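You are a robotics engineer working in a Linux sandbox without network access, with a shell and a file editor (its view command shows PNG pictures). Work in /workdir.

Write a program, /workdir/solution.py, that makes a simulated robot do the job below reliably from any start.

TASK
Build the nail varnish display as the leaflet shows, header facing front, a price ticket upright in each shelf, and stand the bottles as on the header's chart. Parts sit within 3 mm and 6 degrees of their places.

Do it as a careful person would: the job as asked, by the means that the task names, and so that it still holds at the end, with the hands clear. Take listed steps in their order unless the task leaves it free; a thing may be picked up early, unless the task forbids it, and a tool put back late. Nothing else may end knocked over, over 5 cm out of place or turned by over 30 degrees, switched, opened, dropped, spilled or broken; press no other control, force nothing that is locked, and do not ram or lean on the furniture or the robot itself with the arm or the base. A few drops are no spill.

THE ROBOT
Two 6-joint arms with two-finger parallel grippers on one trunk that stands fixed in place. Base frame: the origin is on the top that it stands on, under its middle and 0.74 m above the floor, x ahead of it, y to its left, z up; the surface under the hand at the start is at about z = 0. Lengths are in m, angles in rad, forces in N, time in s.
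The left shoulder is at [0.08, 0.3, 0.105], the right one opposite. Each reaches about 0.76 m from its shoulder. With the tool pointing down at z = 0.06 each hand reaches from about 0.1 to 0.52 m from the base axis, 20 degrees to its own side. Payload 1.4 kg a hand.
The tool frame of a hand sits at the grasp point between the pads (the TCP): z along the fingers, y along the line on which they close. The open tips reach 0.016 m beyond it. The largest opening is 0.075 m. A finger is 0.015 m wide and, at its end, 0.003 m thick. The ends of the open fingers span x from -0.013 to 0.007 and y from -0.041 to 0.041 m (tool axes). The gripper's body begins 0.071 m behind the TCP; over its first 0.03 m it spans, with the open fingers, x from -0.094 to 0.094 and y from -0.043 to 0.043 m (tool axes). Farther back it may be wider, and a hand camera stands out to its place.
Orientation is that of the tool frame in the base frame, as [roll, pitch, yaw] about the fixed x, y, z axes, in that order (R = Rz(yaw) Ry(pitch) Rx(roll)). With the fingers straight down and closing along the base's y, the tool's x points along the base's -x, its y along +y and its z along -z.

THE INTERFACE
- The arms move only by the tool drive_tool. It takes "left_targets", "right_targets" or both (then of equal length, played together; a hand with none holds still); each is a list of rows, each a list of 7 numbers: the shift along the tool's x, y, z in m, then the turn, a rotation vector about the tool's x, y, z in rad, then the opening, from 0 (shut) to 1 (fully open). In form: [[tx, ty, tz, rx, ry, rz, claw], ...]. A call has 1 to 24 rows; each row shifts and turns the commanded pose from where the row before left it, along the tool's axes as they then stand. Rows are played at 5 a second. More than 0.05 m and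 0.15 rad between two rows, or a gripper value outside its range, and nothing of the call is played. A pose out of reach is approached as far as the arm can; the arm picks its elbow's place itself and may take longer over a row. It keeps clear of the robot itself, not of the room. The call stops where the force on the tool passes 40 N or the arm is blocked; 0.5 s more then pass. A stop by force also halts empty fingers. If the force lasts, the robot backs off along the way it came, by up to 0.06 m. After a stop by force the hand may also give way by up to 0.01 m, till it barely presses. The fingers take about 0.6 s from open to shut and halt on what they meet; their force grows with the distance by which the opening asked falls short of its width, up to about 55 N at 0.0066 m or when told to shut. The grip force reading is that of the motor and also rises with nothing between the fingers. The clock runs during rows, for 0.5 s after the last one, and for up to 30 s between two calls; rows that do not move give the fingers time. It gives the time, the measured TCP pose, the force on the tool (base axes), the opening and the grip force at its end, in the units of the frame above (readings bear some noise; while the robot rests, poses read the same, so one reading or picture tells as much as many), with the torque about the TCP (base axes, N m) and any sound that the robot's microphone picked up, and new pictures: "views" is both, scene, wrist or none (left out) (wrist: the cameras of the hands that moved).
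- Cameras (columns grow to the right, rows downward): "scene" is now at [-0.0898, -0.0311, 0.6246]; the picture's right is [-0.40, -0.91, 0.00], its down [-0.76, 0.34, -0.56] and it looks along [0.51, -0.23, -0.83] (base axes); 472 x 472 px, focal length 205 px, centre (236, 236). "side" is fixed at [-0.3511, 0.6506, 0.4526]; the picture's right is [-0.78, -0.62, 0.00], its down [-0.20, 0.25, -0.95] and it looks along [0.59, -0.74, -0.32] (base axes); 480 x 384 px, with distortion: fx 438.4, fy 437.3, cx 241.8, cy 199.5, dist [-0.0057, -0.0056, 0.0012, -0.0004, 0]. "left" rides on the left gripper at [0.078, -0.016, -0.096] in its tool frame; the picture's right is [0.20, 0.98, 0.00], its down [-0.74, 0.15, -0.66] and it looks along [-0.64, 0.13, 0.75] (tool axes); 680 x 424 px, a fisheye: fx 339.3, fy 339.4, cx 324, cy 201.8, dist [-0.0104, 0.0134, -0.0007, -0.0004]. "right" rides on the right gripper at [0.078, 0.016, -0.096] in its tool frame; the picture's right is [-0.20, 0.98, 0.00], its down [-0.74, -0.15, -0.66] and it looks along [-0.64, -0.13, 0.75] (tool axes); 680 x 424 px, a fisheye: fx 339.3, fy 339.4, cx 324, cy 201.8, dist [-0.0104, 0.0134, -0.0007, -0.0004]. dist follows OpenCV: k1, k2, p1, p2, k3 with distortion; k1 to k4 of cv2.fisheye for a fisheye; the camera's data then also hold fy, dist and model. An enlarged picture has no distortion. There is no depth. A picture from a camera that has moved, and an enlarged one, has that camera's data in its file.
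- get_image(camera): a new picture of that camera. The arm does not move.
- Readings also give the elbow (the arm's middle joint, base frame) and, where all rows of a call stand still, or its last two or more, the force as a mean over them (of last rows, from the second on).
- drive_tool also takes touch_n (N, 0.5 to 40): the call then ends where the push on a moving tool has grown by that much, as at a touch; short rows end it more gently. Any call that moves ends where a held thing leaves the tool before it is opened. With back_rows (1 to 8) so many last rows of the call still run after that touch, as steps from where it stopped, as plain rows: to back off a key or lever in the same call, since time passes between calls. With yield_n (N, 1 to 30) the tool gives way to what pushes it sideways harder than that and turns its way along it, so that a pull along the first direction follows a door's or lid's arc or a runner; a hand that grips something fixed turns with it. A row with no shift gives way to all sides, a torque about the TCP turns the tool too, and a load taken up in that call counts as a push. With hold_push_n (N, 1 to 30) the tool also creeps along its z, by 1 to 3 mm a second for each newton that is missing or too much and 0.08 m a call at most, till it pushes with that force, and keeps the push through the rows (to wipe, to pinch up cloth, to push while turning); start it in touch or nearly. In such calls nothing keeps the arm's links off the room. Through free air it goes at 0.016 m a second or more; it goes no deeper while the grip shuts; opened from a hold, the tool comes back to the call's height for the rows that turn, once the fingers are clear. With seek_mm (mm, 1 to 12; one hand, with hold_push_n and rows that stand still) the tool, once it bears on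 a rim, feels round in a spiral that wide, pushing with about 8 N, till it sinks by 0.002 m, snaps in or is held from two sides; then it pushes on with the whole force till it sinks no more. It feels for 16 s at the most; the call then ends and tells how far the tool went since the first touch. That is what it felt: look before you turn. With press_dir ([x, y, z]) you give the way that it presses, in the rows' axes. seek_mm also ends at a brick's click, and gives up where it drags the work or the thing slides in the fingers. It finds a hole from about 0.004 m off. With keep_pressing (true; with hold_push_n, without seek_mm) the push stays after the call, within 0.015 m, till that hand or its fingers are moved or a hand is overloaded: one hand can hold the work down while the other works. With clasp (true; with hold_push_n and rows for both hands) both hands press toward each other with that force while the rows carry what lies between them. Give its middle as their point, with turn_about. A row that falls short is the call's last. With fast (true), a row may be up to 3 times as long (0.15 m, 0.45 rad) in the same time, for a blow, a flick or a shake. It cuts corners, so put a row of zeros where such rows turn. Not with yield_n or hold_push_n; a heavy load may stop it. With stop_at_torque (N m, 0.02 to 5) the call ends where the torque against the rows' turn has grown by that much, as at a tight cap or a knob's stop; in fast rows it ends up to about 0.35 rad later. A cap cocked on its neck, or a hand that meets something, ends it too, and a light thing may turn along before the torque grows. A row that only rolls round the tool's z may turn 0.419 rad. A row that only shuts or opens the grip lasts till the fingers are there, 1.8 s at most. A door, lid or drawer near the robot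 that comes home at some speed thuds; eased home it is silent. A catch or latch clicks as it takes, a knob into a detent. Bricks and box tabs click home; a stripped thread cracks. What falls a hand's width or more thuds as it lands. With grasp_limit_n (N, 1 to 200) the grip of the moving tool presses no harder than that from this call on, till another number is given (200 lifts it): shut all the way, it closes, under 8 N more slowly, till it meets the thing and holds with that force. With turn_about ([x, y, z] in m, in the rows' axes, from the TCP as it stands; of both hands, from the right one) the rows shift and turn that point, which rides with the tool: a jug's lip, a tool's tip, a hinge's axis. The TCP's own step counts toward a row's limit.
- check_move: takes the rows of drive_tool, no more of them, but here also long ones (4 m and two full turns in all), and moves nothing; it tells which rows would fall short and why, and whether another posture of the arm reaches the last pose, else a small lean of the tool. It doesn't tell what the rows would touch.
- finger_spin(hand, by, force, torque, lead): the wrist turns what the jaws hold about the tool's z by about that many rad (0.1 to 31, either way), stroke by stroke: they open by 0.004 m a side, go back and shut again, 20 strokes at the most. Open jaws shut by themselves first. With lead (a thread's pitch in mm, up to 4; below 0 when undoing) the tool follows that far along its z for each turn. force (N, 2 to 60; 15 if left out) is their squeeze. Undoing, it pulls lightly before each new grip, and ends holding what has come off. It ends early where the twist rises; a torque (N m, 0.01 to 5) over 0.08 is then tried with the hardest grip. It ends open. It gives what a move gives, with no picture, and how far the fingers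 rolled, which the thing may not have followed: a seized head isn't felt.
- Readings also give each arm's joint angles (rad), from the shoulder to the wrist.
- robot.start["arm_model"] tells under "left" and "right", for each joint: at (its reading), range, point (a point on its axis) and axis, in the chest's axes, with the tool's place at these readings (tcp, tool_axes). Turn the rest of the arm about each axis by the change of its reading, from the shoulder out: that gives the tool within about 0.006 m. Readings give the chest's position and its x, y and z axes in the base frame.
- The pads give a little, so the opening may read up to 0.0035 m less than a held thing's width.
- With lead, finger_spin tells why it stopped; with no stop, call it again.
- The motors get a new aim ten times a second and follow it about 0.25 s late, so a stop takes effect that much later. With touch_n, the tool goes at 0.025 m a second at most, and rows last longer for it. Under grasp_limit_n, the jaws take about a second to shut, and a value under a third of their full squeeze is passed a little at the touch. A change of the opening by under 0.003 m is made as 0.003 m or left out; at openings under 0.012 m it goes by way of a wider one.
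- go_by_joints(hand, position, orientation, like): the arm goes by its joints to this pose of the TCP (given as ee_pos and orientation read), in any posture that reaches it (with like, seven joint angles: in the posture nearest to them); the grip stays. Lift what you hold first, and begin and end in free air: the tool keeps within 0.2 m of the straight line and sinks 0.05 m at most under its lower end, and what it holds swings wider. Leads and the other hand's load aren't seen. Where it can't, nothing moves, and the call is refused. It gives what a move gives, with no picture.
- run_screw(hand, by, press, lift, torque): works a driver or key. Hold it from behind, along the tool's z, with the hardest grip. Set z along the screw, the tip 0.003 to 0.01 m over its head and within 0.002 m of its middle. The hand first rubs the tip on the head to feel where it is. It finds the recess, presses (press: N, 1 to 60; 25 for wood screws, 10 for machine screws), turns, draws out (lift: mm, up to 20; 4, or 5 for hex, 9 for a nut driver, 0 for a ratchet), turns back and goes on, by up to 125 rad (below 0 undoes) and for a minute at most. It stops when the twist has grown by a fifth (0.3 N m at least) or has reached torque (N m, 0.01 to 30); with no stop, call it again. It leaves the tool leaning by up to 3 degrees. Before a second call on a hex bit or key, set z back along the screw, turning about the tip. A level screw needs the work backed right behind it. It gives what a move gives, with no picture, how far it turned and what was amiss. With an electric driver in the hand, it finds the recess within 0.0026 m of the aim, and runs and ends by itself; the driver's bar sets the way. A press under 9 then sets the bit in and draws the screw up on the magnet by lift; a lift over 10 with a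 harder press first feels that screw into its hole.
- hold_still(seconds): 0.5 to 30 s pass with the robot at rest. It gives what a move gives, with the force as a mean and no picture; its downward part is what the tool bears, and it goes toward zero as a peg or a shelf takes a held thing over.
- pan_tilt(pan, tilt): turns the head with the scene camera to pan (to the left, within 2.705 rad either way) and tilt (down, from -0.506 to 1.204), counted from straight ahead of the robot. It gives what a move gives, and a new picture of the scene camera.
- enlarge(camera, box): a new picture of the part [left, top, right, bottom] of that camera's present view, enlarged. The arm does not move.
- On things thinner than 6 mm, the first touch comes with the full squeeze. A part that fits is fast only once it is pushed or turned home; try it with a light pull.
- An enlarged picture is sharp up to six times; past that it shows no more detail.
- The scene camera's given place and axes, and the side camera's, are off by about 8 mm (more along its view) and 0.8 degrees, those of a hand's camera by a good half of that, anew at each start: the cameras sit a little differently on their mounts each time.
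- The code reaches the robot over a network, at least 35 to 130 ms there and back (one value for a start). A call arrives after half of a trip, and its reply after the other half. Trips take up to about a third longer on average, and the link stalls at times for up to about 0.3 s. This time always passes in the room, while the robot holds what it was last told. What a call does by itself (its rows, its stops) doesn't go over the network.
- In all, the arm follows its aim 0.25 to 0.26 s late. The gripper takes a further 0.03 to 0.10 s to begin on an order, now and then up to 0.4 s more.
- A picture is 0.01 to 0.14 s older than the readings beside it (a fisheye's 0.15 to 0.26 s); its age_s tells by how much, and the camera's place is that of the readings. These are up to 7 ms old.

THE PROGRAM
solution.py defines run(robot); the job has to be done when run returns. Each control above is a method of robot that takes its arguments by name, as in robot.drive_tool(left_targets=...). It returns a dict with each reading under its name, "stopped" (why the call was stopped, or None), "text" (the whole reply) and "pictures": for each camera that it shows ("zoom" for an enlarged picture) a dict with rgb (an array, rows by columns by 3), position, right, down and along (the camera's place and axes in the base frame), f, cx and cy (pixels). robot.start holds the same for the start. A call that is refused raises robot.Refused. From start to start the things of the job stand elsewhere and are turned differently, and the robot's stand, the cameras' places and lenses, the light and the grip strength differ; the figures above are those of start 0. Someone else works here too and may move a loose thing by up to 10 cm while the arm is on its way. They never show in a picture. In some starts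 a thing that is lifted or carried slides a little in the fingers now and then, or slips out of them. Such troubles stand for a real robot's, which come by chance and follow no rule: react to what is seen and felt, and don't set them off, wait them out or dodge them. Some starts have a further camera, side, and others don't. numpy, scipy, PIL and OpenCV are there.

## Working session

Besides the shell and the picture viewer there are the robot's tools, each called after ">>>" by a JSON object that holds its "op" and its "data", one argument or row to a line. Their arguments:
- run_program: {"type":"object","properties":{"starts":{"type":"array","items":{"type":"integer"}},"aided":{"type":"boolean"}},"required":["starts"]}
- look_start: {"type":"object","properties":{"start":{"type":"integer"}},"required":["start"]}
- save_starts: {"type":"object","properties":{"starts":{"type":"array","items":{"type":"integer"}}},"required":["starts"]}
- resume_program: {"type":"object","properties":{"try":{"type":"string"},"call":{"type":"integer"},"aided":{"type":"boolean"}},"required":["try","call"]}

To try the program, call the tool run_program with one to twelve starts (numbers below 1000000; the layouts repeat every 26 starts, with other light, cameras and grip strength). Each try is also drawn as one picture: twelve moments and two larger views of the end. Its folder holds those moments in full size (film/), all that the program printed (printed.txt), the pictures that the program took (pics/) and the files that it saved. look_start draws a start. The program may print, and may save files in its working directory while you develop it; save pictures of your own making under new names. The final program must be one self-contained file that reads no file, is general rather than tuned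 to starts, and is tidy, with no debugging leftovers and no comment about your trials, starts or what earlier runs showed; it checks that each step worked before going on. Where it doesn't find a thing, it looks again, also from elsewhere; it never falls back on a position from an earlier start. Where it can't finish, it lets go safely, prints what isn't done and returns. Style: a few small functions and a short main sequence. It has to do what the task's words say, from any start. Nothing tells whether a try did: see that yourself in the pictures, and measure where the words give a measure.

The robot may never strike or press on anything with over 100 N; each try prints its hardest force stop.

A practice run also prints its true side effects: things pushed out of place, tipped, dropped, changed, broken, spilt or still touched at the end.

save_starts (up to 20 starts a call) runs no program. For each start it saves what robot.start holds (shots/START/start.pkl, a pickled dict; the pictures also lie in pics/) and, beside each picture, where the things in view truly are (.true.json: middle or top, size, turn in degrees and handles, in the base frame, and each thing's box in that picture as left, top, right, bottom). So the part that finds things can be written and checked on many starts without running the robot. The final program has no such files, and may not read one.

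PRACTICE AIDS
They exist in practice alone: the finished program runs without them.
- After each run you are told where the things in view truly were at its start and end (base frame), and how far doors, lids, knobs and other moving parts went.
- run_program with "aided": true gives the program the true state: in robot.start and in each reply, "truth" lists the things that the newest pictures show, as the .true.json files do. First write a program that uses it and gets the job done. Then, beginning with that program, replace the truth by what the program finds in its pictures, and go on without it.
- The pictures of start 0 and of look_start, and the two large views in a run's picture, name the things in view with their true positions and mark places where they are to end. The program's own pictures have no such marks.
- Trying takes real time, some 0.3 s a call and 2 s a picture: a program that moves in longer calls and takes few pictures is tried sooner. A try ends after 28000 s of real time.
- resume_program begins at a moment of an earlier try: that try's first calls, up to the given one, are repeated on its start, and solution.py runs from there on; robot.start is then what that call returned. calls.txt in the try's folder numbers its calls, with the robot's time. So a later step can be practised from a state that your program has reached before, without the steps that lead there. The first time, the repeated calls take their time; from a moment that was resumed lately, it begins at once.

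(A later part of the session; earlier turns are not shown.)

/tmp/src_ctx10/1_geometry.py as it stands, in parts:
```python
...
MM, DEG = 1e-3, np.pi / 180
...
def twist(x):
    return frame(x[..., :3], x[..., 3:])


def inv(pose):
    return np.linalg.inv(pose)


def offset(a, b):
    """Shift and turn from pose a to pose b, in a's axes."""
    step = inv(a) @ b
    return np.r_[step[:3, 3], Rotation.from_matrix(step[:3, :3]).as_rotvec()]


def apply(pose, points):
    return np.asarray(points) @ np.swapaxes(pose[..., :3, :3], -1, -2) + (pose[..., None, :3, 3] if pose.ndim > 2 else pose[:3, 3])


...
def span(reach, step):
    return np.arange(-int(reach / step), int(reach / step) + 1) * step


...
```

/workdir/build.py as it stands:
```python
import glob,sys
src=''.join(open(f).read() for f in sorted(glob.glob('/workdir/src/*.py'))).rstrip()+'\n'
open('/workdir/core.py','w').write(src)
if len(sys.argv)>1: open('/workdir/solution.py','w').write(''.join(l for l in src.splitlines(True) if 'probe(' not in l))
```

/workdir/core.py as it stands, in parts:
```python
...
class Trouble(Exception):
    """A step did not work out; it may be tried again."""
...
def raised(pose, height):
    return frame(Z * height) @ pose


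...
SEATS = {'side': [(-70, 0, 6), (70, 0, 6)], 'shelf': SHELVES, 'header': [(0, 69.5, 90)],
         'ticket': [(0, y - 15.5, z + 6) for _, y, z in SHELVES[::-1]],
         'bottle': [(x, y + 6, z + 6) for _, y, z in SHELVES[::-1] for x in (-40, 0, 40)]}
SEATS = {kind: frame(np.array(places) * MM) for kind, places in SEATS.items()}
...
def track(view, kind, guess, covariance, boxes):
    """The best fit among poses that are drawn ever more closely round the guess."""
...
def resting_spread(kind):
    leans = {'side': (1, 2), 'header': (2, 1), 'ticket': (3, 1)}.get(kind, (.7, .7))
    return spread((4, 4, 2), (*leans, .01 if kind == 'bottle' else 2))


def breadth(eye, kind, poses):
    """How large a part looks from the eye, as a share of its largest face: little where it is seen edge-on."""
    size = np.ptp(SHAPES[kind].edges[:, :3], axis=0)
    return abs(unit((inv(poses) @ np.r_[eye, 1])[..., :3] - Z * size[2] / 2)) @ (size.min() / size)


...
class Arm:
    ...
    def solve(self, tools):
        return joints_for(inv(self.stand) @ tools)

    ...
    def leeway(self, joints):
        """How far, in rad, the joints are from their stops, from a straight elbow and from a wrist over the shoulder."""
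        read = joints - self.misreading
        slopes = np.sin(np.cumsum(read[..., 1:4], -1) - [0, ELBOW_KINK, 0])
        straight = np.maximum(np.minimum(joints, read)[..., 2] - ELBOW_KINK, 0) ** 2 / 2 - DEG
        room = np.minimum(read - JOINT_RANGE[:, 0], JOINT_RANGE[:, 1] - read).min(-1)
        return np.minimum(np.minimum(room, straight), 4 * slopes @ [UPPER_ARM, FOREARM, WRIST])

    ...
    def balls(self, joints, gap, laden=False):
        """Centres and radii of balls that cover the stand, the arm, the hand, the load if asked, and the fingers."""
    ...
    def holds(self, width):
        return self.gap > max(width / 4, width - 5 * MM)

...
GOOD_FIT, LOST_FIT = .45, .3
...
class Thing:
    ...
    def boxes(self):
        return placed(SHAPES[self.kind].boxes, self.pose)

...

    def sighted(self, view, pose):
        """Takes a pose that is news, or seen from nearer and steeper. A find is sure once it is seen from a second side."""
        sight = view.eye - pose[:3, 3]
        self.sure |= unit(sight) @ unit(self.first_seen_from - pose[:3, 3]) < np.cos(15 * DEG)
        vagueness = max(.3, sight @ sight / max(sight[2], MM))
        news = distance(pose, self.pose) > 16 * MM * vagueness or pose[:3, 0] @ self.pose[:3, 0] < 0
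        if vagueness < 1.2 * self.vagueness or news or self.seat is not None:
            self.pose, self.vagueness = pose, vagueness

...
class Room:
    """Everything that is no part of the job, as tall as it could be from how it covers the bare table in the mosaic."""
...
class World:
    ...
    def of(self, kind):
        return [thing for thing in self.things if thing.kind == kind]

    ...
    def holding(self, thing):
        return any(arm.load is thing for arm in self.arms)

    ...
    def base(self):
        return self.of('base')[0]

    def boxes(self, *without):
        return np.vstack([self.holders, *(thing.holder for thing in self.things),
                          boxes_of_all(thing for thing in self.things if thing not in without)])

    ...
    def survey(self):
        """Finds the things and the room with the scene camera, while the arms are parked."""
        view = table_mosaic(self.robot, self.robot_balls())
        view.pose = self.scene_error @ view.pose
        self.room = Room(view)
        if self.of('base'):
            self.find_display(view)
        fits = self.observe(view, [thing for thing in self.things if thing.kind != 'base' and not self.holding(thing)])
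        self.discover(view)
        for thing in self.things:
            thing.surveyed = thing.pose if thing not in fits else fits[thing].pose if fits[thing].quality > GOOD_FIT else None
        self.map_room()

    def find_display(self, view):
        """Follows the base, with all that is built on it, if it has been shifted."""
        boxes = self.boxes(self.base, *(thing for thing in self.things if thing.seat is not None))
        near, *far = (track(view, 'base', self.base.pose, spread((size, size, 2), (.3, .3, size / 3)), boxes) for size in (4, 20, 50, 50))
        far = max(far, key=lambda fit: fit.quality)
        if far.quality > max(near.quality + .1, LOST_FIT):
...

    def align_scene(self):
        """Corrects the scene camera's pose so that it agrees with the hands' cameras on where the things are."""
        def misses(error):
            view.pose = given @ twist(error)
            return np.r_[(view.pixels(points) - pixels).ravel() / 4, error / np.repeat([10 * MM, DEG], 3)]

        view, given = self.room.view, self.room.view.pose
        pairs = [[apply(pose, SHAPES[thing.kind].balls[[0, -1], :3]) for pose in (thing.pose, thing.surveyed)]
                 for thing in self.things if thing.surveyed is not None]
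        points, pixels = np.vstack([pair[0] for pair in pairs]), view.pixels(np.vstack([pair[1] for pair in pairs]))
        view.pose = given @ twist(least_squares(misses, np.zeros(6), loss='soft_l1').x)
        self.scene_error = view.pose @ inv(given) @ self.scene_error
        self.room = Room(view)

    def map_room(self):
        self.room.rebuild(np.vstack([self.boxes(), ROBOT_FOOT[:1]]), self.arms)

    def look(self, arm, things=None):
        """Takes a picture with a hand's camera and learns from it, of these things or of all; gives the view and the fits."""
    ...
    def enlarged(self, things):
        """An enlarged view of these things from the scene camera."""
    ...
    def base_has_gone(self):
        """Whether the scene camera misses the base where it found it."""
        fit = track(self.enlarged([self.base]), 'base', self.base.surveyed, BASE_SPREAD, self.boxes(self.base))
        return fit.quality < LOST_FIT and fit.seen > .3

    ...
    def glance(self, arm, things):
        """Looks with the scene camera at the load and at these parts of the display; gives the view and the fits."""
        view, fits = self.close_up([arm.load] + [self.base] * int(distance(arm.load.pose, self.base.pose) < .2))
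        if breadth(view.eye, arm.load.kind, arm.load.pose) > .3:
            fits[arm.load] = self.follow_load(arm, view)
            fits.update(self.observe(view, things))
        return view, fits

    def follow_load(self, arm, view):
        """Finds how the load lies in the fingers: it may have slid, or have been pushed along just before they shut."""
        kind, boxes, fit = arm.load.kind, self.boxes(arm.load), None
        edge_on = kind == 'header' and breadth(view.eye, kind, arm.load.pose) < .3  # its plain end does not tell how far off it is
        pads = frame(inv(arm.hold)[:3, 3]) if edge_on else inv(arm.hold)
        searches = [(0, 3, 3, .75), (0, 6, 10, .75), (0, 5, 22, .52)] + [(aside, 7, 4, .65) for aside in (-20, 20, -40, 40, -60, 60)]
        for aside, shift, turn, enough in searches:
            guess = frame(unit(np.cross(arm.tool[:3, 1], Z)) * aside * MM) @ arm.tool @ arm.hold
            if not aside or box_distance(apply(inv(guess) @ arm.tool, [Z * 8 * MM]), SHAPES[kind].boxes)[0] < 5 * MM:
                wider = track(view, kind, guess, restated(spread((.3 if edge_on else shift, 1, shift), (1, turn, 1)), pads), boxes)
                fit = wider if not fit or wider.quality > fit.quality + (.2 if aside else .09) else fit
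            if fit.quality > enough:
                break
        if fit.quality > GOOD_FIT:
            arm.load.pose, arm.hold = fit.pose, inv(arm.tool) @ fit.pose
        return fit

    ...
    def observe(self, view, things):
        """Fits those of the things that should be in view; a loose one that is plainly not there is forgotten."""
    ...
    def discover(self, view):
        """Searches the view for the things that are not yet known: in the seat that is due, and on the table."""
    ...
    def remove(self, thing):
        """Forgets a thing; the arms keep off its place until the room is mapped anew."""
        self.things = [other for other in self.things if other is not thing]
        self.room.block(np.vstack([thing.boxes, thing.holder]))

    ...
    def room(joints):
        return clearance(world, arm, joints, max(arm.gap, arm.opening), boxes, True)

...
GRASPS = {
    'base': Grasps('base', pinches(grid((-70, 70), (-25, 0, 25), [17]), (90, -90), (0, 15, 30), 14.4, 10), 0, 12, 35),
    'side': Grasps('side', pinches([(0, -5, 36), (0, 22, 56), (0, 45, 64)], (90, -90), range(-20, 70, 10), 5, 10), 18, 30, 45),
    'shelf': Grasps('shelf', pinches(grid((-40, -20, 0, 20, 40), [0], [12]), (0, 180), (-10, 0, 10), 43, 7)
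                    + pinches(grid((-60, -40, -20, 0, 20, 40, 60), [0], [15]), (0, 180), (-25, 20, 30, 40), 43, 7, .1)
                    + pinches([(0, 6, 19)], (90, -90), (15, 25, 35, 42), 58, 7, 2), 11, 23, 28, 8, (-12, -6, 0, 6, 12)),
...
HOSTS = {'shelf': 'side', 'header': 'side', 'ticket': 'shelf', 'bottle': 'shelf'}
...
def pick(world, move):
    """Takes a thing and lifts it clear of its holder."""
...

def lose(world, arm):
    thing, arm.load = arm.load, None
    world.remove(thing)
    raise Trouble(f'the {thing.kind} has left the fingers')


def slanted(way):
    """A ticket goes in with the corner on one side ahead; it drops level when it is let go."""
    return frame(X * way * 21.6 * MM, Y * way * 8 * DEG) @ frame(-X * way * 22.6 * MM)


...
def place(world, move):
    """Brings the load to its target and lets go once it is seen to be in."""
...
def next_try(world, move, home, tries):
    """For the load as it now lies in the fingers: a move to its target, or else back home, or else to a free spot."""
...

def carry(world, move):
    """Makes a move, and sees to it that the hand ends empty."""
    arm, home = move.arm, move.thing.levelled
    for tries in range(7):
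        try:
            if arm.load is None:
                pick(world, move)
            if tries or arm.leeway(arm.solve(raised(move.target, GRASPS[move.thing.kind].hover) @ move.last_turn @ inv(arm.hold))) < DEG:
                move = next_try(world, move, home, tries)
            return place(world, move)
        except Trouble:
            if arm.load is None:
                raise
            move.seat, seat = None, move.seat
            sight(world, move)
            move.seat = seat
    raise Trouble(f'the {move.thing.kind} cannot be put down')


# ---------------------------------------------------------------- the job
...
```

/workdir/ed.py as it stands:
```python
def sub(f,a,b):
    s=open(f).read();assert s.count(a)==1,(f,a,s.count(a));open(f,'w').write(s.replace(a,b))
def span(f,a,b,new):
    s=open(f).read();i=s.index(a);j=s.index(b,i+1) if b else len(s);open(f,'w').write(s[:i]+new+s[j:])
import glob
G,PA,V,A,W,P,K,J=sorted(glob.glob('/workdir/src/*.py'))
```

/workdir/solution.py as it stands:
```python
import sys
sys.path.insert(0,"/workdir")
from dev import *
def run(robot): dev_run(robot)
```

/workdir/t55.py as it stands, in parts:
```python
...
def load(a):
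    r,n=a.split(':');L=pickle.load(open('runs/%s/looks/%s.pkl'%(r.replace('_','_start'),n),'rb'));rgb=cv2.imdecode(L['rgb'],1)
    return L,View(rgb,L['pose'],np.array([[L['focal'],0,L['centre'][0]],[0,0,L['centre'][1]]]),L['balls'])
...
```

View /workdir/pics/a.png

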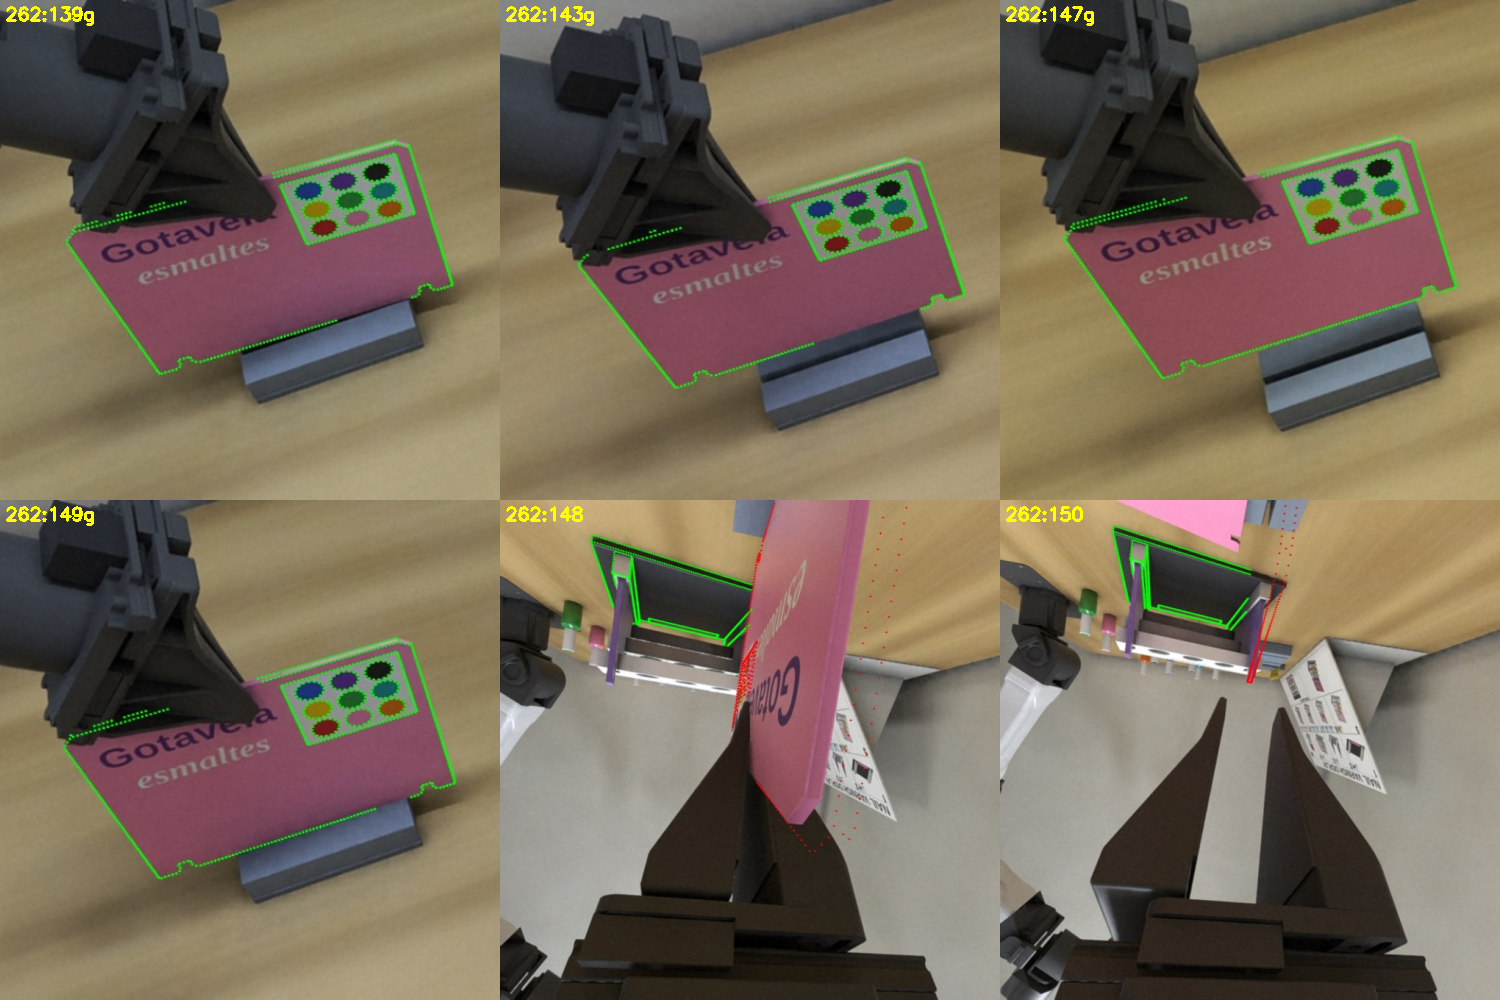

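```bash
cd /workdir; python3 - <<'E'
from ed import *
sub(W,"""        fits = self.observe(view, [thing for thing in self.things if thing.kind != 'base' and not self.holding(thing)])
        self.discover(view)
        for thing in self.things:
            thing.surveyed = thing.pose if thing not in fits else fits[thing].pose if fits[thing].quality > GOOD_FIT else None
        self.map_room()
""",'''        self.observe(view, [thing for thing in self.things if thing.kind != 'base' and not self.holding(thing)])
        self.discover(view)
        self.note_places()
        self.map_room()

    def note_places(self):
        """Notes where the mosaic shows each thing, if it does."""
        for thing in self.things:
            fit = track(self.room.view, thing.kind, thing.pose, 2 * resting_spread(thing.kind), self.boxes(thing))
            thing.surveyed = fit.pose if fit.quality > GOOD_FIT else None
''')
span(W,"    def align_scene","    def map_room",'''    def align_scene(self):
        """Corrects the scene camera's pose so that it agrees with the hands' cameras on where the things are."""
        def misses(error):
            view.pose = given @ twist(error)
            return np.r_[(view.pixels(ends[:, 0]) - pixels).ravel() / 2, error / np.repeat([15 * MM, DEG], 3)]

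        view = self.room.view
        for _ in range(3):
            ends = np.reshape([apply(np.array([thing.pose, thing.surveyed]), SHAPES[thing.kind].balls[[0, -1], :3])
                               for thing in self.things if thing.surveyed is not None], (-1, 2, 2, 3))
            given, pixels = view.pose, view.pixels(ends[:, 1])
            view.pose = given @ twist(least_squares(misses, np.zeros(6), loss='soft_l1').x)
            self.scene_error = view.pose @ inv(given) @ self.scene_error
            self.note_places()
        self.room = Room(view)

''')
sub(W,"""        fit = track(self.enlarged([self.base]), 'base', self.base.surveyed, BASE_SPREAD, self.boxes(self.base))
""","""        place = self.base.pose if self.base.surveyed is None else self.base.surveyed
        fit = track(self.enlarged([self.base]), 'base', place, BASE_SPREAD, self.boxes(self.base))
""")
sub(W,"""        if breadth(view.eye, arm.load.kind, arm.load.pose) > .3:
            fits[arm.load] = self.follow_load(arm, view)
""","""        if breadth(view.eye, arm.load.kind, arm.load.pose) > .3:
            anchored = fits[self.base].quality > GOOD_FIT and fits[self.base].seen > .15  # else the depth is in doubt
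            fits[arm.load] = self.follow_load(arm, view, 1 if anchored else [1, 0, 0, 0, 1, 0])
""")
sub(W,"def follow_load(self, arm, view):","def follow_load(self, arm, view, trusted=1):")
sub(W,"""            arm.load.pose, arm.hold = fit.pose, inv(arm.tool) @ fit.pose
""","""            arm.hold = arm.hold @ twist(offset(arm.tool @ arm.hold, fit.pose) * trusted)
            arm.load.pose = arm.tool @ arm.hold
""")
E
sed -n 20,75p src/1_geometry.py
```

```text
NO_BOXES = np.zeros((0, 15))
RANDOM = np.random.default_rng(0)


class Trouble(Exception):
    """A step did not work out; it may be tried again."""


# ---------------------------------------------------------------- geometry

def unit(v):
    return v / (np.linalg.norm(v, axis=-1, keepdims=True) + 1e-12)


def frame(place=(0, 0, 0), turn=(0, 0, 0)):
    """The pose, or poses, at a place with a rotation vector."""
    place, turn = np.broadcast_arrays(np.asarray(place, float), np.asarray(turn, float))
    pose = np.zeros(place.shape[:-1] + (4, 4))
    pose[..., :3, :3] = Rotation.from_rotvec(turn.reshape(-1, 3).copy()).as_matrix().reshape(place.shape + (3,))
    pose[..., :3, 3], pose[..., 3, 3] = place, 1
    return pose


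def twist(x):
    return frame(x[..., :3], x[..., 3:])


def inv(pose):
    return np.linalg.inv(pose)


def offset(a, b):
    """Shift and turn from pose a to pose b, in a's axes."""
    step = inv(a) @ b
    return np.r_[step[:3, 3], Rotation.from_matrix(step[:3, :3]).as_rotvec()]


def apply(pose, points):
    return np.asarray(points) @ np.swapaxes(pose[..., :3, :3], -1, -2) + (pose[..., None, :3, 3] if pose.ndim > 2 else pose[:3, 3])


def restated(covariance, pose):
    """A covariance of small shifts and turns, carried from a pose's own axes to those that the pose is given in."""
    axes = pose[:3, :3]
    carry = np.block([[axes, np.cross(pose[:3, 3], axes.T).T], [0 * axes, axes]])
    return carry @ covariance @ carry.T


def yaw_of(pose):
    return np.arctan2(pose[1, 0], pose[0, 0])


def distance(a, b):
    return np.linalg.norm(a[..., :3, 3] - b[..., :3, 3], axis=-1)
```

```bash
cd /workdir; python3 - <<'E'
from ed import *
sub(W,"""            anchored = fits[self.base].quality > GOOD_FIT and fits[self.base].seen > .15  # else the depth is in doubt
            fits[arm.load] = self.follow_load(arm, view, 1 if anchored else [1, 0, 0, 0, 1, 0])
            fits.update(self.observe(view, things))
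""","""            fits.update(self.observe(view, things))
            anchored = any(fit.quality > GOOD_FIT and fit.seen > .15 for fit in fits.values())  # else only lengthwise shifts count
            fits[arm.load] = self.follow_load(arm, view, 1 if anchored else [1, 0, 0, 0, 1, 0])
""")
span(K,"def carry",None,'''def carry(world, move):
    """Makes a move, and sees to it that the hand ends empty."""
    arm, home, seat = move.arm, move.thing.levelled, move.seat
    for tries in range(7):
        try:
            if arm.load is None:
                pick(world, move)
            if tries or arm.leeway(arm.solve(raised(move.target, GRASPS[move.thing.kind].hover) @ move.last_turn @ inv(arm.hold))) < DEG:
                move = next_try(world, move, home, tries)
            place(world, move)
            break
        except Trouble:
            if arm.load is None:
                raise
            follow(world, move)
    if arm.load or move.seat != seat:
        raise Trouble(f'the {move.thing.kind} has not reached its place')

''')
span(K,"def sight","def lose",'''def follow(world, move, hosts=()):
    """Checks on the load, and looks at the hosts as well; gives the fits."""
    arm, thing = move.arm, move.thing
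    fits = world.look(arm, hosts)[1]
    if thing.kind == 'header':  # the hand's camera sees it edge-on
        from_afar = world.glance(arm, hosts)[1]
        fits = from_afar if thing in from_afar and from_afar[thing].quality > GOOD_FIT else fits
    if fits[thing].quality < GOOD_FIT and not arm.holds(move.width):
        arm.load = None
        world.remove(thing)
        raise Trouble(f'the {thing.kind} has left the fingers')
    return fits


def sight(world, move):
    """Looks at the load and at the parts that form its seat; gives where the load has to go."""
    kind, number = move.thing.kind, move.seat
    if number is None:
        follow(world, move)
        return move.target
    hosts = [host for host in world.of(HOSTS.get(kind)) if host.seat is not None
             and (host.kind == 'side' or abs(SEATS['shelf'][host.seat][1, 3] - SEATS[kind][number][1, 3]) < 20 * MM)]
    fits, seat = follow(world, move, hosts), world.seat(kind, number)
    if fits[world.base].quality < LOST_FIT and fits[world.base].seen > .2:
        world.base.sure = False
        raise Trouble('the display is not where it was')
    shifts = [offset(seat, host.pose @ inv(SEATS[host.kind][host.seat]) @ SEATS[kind][number])
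              for host in hosts if fits[host].quality > GOOD_FIT and fits[host].seen > .15]
    return seat @ twist(np.mean(shifts or [np.zeros(6)], 0) * [1, 1, 1, 0, 0, 1])


''')
span(K,"def lose","def slanted","")
E
python3 build.py; grep -n "lose(" core.py; awk '/MOVE header/{p=1} /MOVE ticket/{p=0} p' runs/048_start277/log.txt | grep -v "look\|glance" | cut -c11-110; awk '/MOVE header/{p=1} /MOVE ticket/{p=0} p' runs/048_start311/log.txt | grep -v "look\|glance" | cut -c11-110
```

```text
c403 MOVE header 0 left 2.4 (445 202 6 y-111) -> (210 196 90 y7) pad(68 0 115) w3 tilt 30
c423   gap 2.1 hold -0.7 -0.9 0.5 0.0 0.2 -0.1
c441    peck goal 12 3.8 0.9 18.3 -0.5 -1.7 -0.3 aside [0. 0.] way 0
c444    peck goal 12 3.5 1.0 18.2 -0.5 -1.6 -0.3 aside [0. 0.] way 0
c452    peck goal 12 2.7 -1.6 17.9 -0.6 -1.8 -0.2 aside [-1.9 -0.8] way 0
c455    peck goal 12 2.7 -1.6 18.1 -0.6 -1.8 -0.2 aside [-1.9 -0.8] way 0
c463    peck goal 12 -0.2 -0.2 18.5 -0.8 -1.4 -0.1 aside [-3.   0.2] way 0
c466    peck goal 12 -3.2 -0.3 20.0 -0.7 0.0 -0.1 aside [-3.   0.2] way 0
c474    peck goal 12 -1.4 -1.2 15.3 -0.5 -0.8 -0.2 aside [-2.9  0.5] way 0
c477    peck goal 12 -2.8 -2.2 18.6 -0.9 1.3 -1.3 aside [-2.9  0.5] way 0
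c483    peck goal 4 -1.8 -3.0 7.7 -1.0 -1.1 -0.2 aside [-2.9  0.5] way 0
c486    peck goal 4 -9.5 -2.0 10.1 -0.8 1.5 0.9 aside [-2.9  0.5] way 0
c492    peck goal 5 -1.0 -0.6 4.8 -0.5 -0.3 0.4 aside [-2.   2.3] way 0
c494    peck goal -3 -2.1 -2.1 -0.5 -0.8 -0.6 0.1 aside [-2.   2.3] way 0
c494   lower -0.5 calls 60
c504   placed -0.2 2.7 -0.3 -0.0 0.5 0.2
c504 CHECKPOINT
c446 MOVE header 0 left 0.9 (474 350 4 y-100) -> (338 51 90 y179) pad(0 0 115) w3 tilt 50
c466   gap 2.1 hold 2.5 -1.7 -9.4 -0.5 -0.8 -0.2
c484    peck goal 12 -2.9 0.1 20.3 0.9 0.9 -0.2 aside [0. 0.] way 0
c487    peck goal 12 -3.2 0.1 20.1 0.9 1.0 -0.1 aside [0. 0.] way 0
c495    peck goal 12 2.6 -0.8 9.6 -0.4 -0.4 -0.2 aside [1.  0.1] way 0
c497    peck goal 4 1.0 -1.4 4.1 -0.1 -0.0 0.2 aside [1.  0.1] way 0
c499    peck goal -3 0.4 -1.5 -0.6 0.3 0.3 -0.0 aside [1.  0.1] way 0
c499   lower -0.6 calls 22
c509   placed -0.6 1.3 0.0 0.2 0.0 -0.2
c509 CHECKPOINT
```

```bash
cd /workdir; grep -B3 "ticket is not where" runs/048_start2{81,91}/log.txt | grep "look\|MOVE\|TROUBLE" | cut -c14-170; grep "survey\|look 00" runs/048_start248/log.txt | cut -c6-100 | head -14; grep -B6 -A12 "left the tool" runs/048_start259/log.txt | grep -v "TEXT\|peck" | cut -c6-150
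```

```text
t281/log.txt-1433  782 c512 MOVE ticket 1 right 1.3 (371 -563 7 y-73) -> (382 -160 64 y-140) pad(0 0 26) w2 tilt 15
t281/log.txt-1441  794 c519 look 076 right ti:0.67/0.62 
t281/log.txt:1441  794 c519 TROUBLE in grab the ticket is not where it was
t281/log.txt-1441  794 c519 MOVE ticket 1 right 1.5 (470 -533 7 y108) -> (382 -160 64 y-140) pad(0 0 26) w2 tilt 15
t281/log.txt-1445  800 c524 look 077 right ti:0.68/0.80 
t281/log.txt:1445  800 c524 TROUBLE in grab the ticket is not where it was
t281/log.txt-1521  866 c570 MOVE ticket 2 right 1.9 (469 -535 6 y107) -> (351 -124 36 y-141) pad(0 0 26) w2 tilt 30
t281/log.txt-1532  877 c577 look 086 right ti:0.76/0.80 
t281/log.txt:1532  877 c577 TROUBLE in grab the ticket is not where it was
t291/log.txt-1414  683 c428 MOVE ticket 0 right 1.9 (335 -466 7 y95) -> (264 -85 92 y-9) pad(0 0 26) w2 tilt 15
t291/log.txt-1422  698 c437 look 064 right ti:0.77/1.00 bo:0.87/0.78 
t291/log.txt:1422  698 c437 TROUBLE in grab the ticket is not where it was
t291/log.txt-1561  814 c513 MOVE ticket 1 right 1.3 (386 -462 7 y-85) -> (257 -130 64 y-9) pad(0 0 26) w2 tilt 0
t291/log.txt-1567  825 c520 look 079 right ti:0.68/0.70 bo:0.50/1.00 
t291/log.txt:1567  825 c520 TROUBLE in grab the ticket is not where it was
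t291/log.txt-1568  825 c520 MOVE ticket 1 right 1.4 (431 -457 6 y-84) -> (257 -130 64 y-9) pad(0 0 26) w2 tilt 15
t291/log.txt-1572  831 c525 look 080 right ti:0.72/0.81 bo:0.85/1.00 
t291/log.txt:1572  831 c525 TROUBLE in grab the ticket is not where it was
  17 c19 survey missing ['bottle']
  42 c24 look 002 right ba:0.78/1.00 
  51 c31 look 003 right ba:0.79/0.89 
  55 c36 look 004 right ba:0.75/0.89 
  61 c41 look 005 right ba:0.78/0.99 
  66 c46 look 006 right ba:0.71/0.99 
  74 c51 look 007 right ba:0.76/0.98 bo:0.43/0.37 
  83 c56 look 008 right ba:0.78/0.75 
  88 c61 look 009 right ba:0.72/0.90 
1035 c690 survey missing []
 686 c433 CHECKPOINT
 686 c433 MOVE shelf None left 1.5 (592 173 1 y-4) -> (226 396 0 y109) pad(0 0 15) w43 tilt 20
 694 c438 look 064 left sh:0.81/0.85 
 703 c444   settle 6 -5.4 0.0 -6.1 0.3 -0.9 -0.2 bias 1.7 -0.1 1.6 -0.0 -0.4 -0.2
 717 c455 look 065 left sh*:0.73/0.79 
 717 c455   gap 42.2 hold 1.2 0.2 1.6 0.2 -0.3 0.0
 724 c459 STOPPED stopped in row 18 (left hand): the held thing left the tool; the commanded pose is now the measured one
 724 c459 TROUBLE in place left arm: stopped in row 18 (left hand): the held thing left the tool; the commanded pose is now the measured one
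 724 c460 look 066 left sh*:0.02/0.58 
 724 c460 TROUBLE in sight the shelf has left the fingers
 733 c473 survey missing []
 751 c476 look 068 left ba:0.74/0.14 
 751 c476 err ba(19,-48) si(13,179) si(-134,188) sh(229,-1) sh(-83,4) sh(-212,-28) he(19,-2) ti(18,-6) ti(19,-6) ti(19,-6) bo(-14,49) bo(19,-2) b
 751 c476 scene error -2.9 0.2 15.5 0.3 0.3 -0.2
 751 c476 MOVE shelf 2 left 2.4 (303 410 -0 y88) -> (391 60 86 y-161) pad(0 0 12) w43 tilt 0
 758 c481 look 069 left sh:0.85/0.90 
 772 c492 look 070 left sh*:0.76/0.82 
 772 c492   gap 42.4 hold -0.0 -0.1 0.6 0.0 -0.1 0.0
 782 c497 look 071 left ba:0.71/0.10 sh*:0.79/0.82 si0:0.88/0.06 
 797 c504 look 072 left ba:0.71/0.10 sh*:0.78/0.82 si1:0.45/0.09 
```

```bash
cd /workdir && ls && cat solution.py && wc -l src/*.py && cat build.py
```

```text
__pycache__
ana1.py
ana2.py
ana3.py
ana4.py
bench.py
bench2.py
bench3.py
build.py
cols.pkl
core.py
core_old.py
d1.txt
d2.txt
dbg.py
dev.py
dry.py
e1.py
ed.py
endv.py
exp1.py
exp2.py
exp3.py
exp4.py
feas.py
feas2.py
fit1.py
fit2.py
fit3.py
joints.txt
lay.py
lib.py
m2.py
mkreal.py
mont.py
mos.py
o1.txt
o2.txt
off.py
off2.py
pics
plot.py
pv.py
real
rect.py
resume.txt
runs
shots
solution.py
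src
start0
sumr.py
surveys
sweepres.pkl
t1.py
t10.py
t11.py
t12.py
t13.py
t14.py
t15.py
t16.py
t17.py
t18.py
t19.py
t2.py
t20.py
t21.py
t22.py
t23.py
t24.py
t25.py
t26.py
t27.py
t28.py
t3.py
t30.py
t31.py
t32.py
t33.py
t34.py
t35.py
t36.py
t37.py
t38.py
t39.py
t4.py
t40.py
t41.py
t42.py
t43.py
t44.py
t45.py
t46.py
t47.py
t48.py
t49.py
t5.py
t50.py
t51.py
t52.py
t53.py
t54.py
t55.py
t56.py
t57.py
t58.py
t59.py
t6.py
t60.py
t61.py
t62.py
t63.py
t64.py
t65.py
t66.py
t67.py
t68.py
t7.py
t8.py
t9.py
tints.pkl
trk.py
import sys
sys.path.insert(0,"/workdir")
from dev import *
def run(robot): dev_run(robot)
   160 src/1_geometry.py
   145 src/2_parts.py
   236 src/3_vision.py
   235 src/4_arm.py
   424 src/5_world.py
   365 src/6_planner.py
   209 src/7_skills.py
   182 src/8_job.py
  1956 total
import glob,sys
src=''.join(open(f).read() for f in sorted(glob.glob('/workdir/src/*.py'))).rstrip()+'\n'
open('/workdir/core.py','w').write(src)
if len(sys.argv)>1: open('/workdir/solution.py','w').write(''.join(l for l in src.splitlines(True) if 'probe(' not in l))
```

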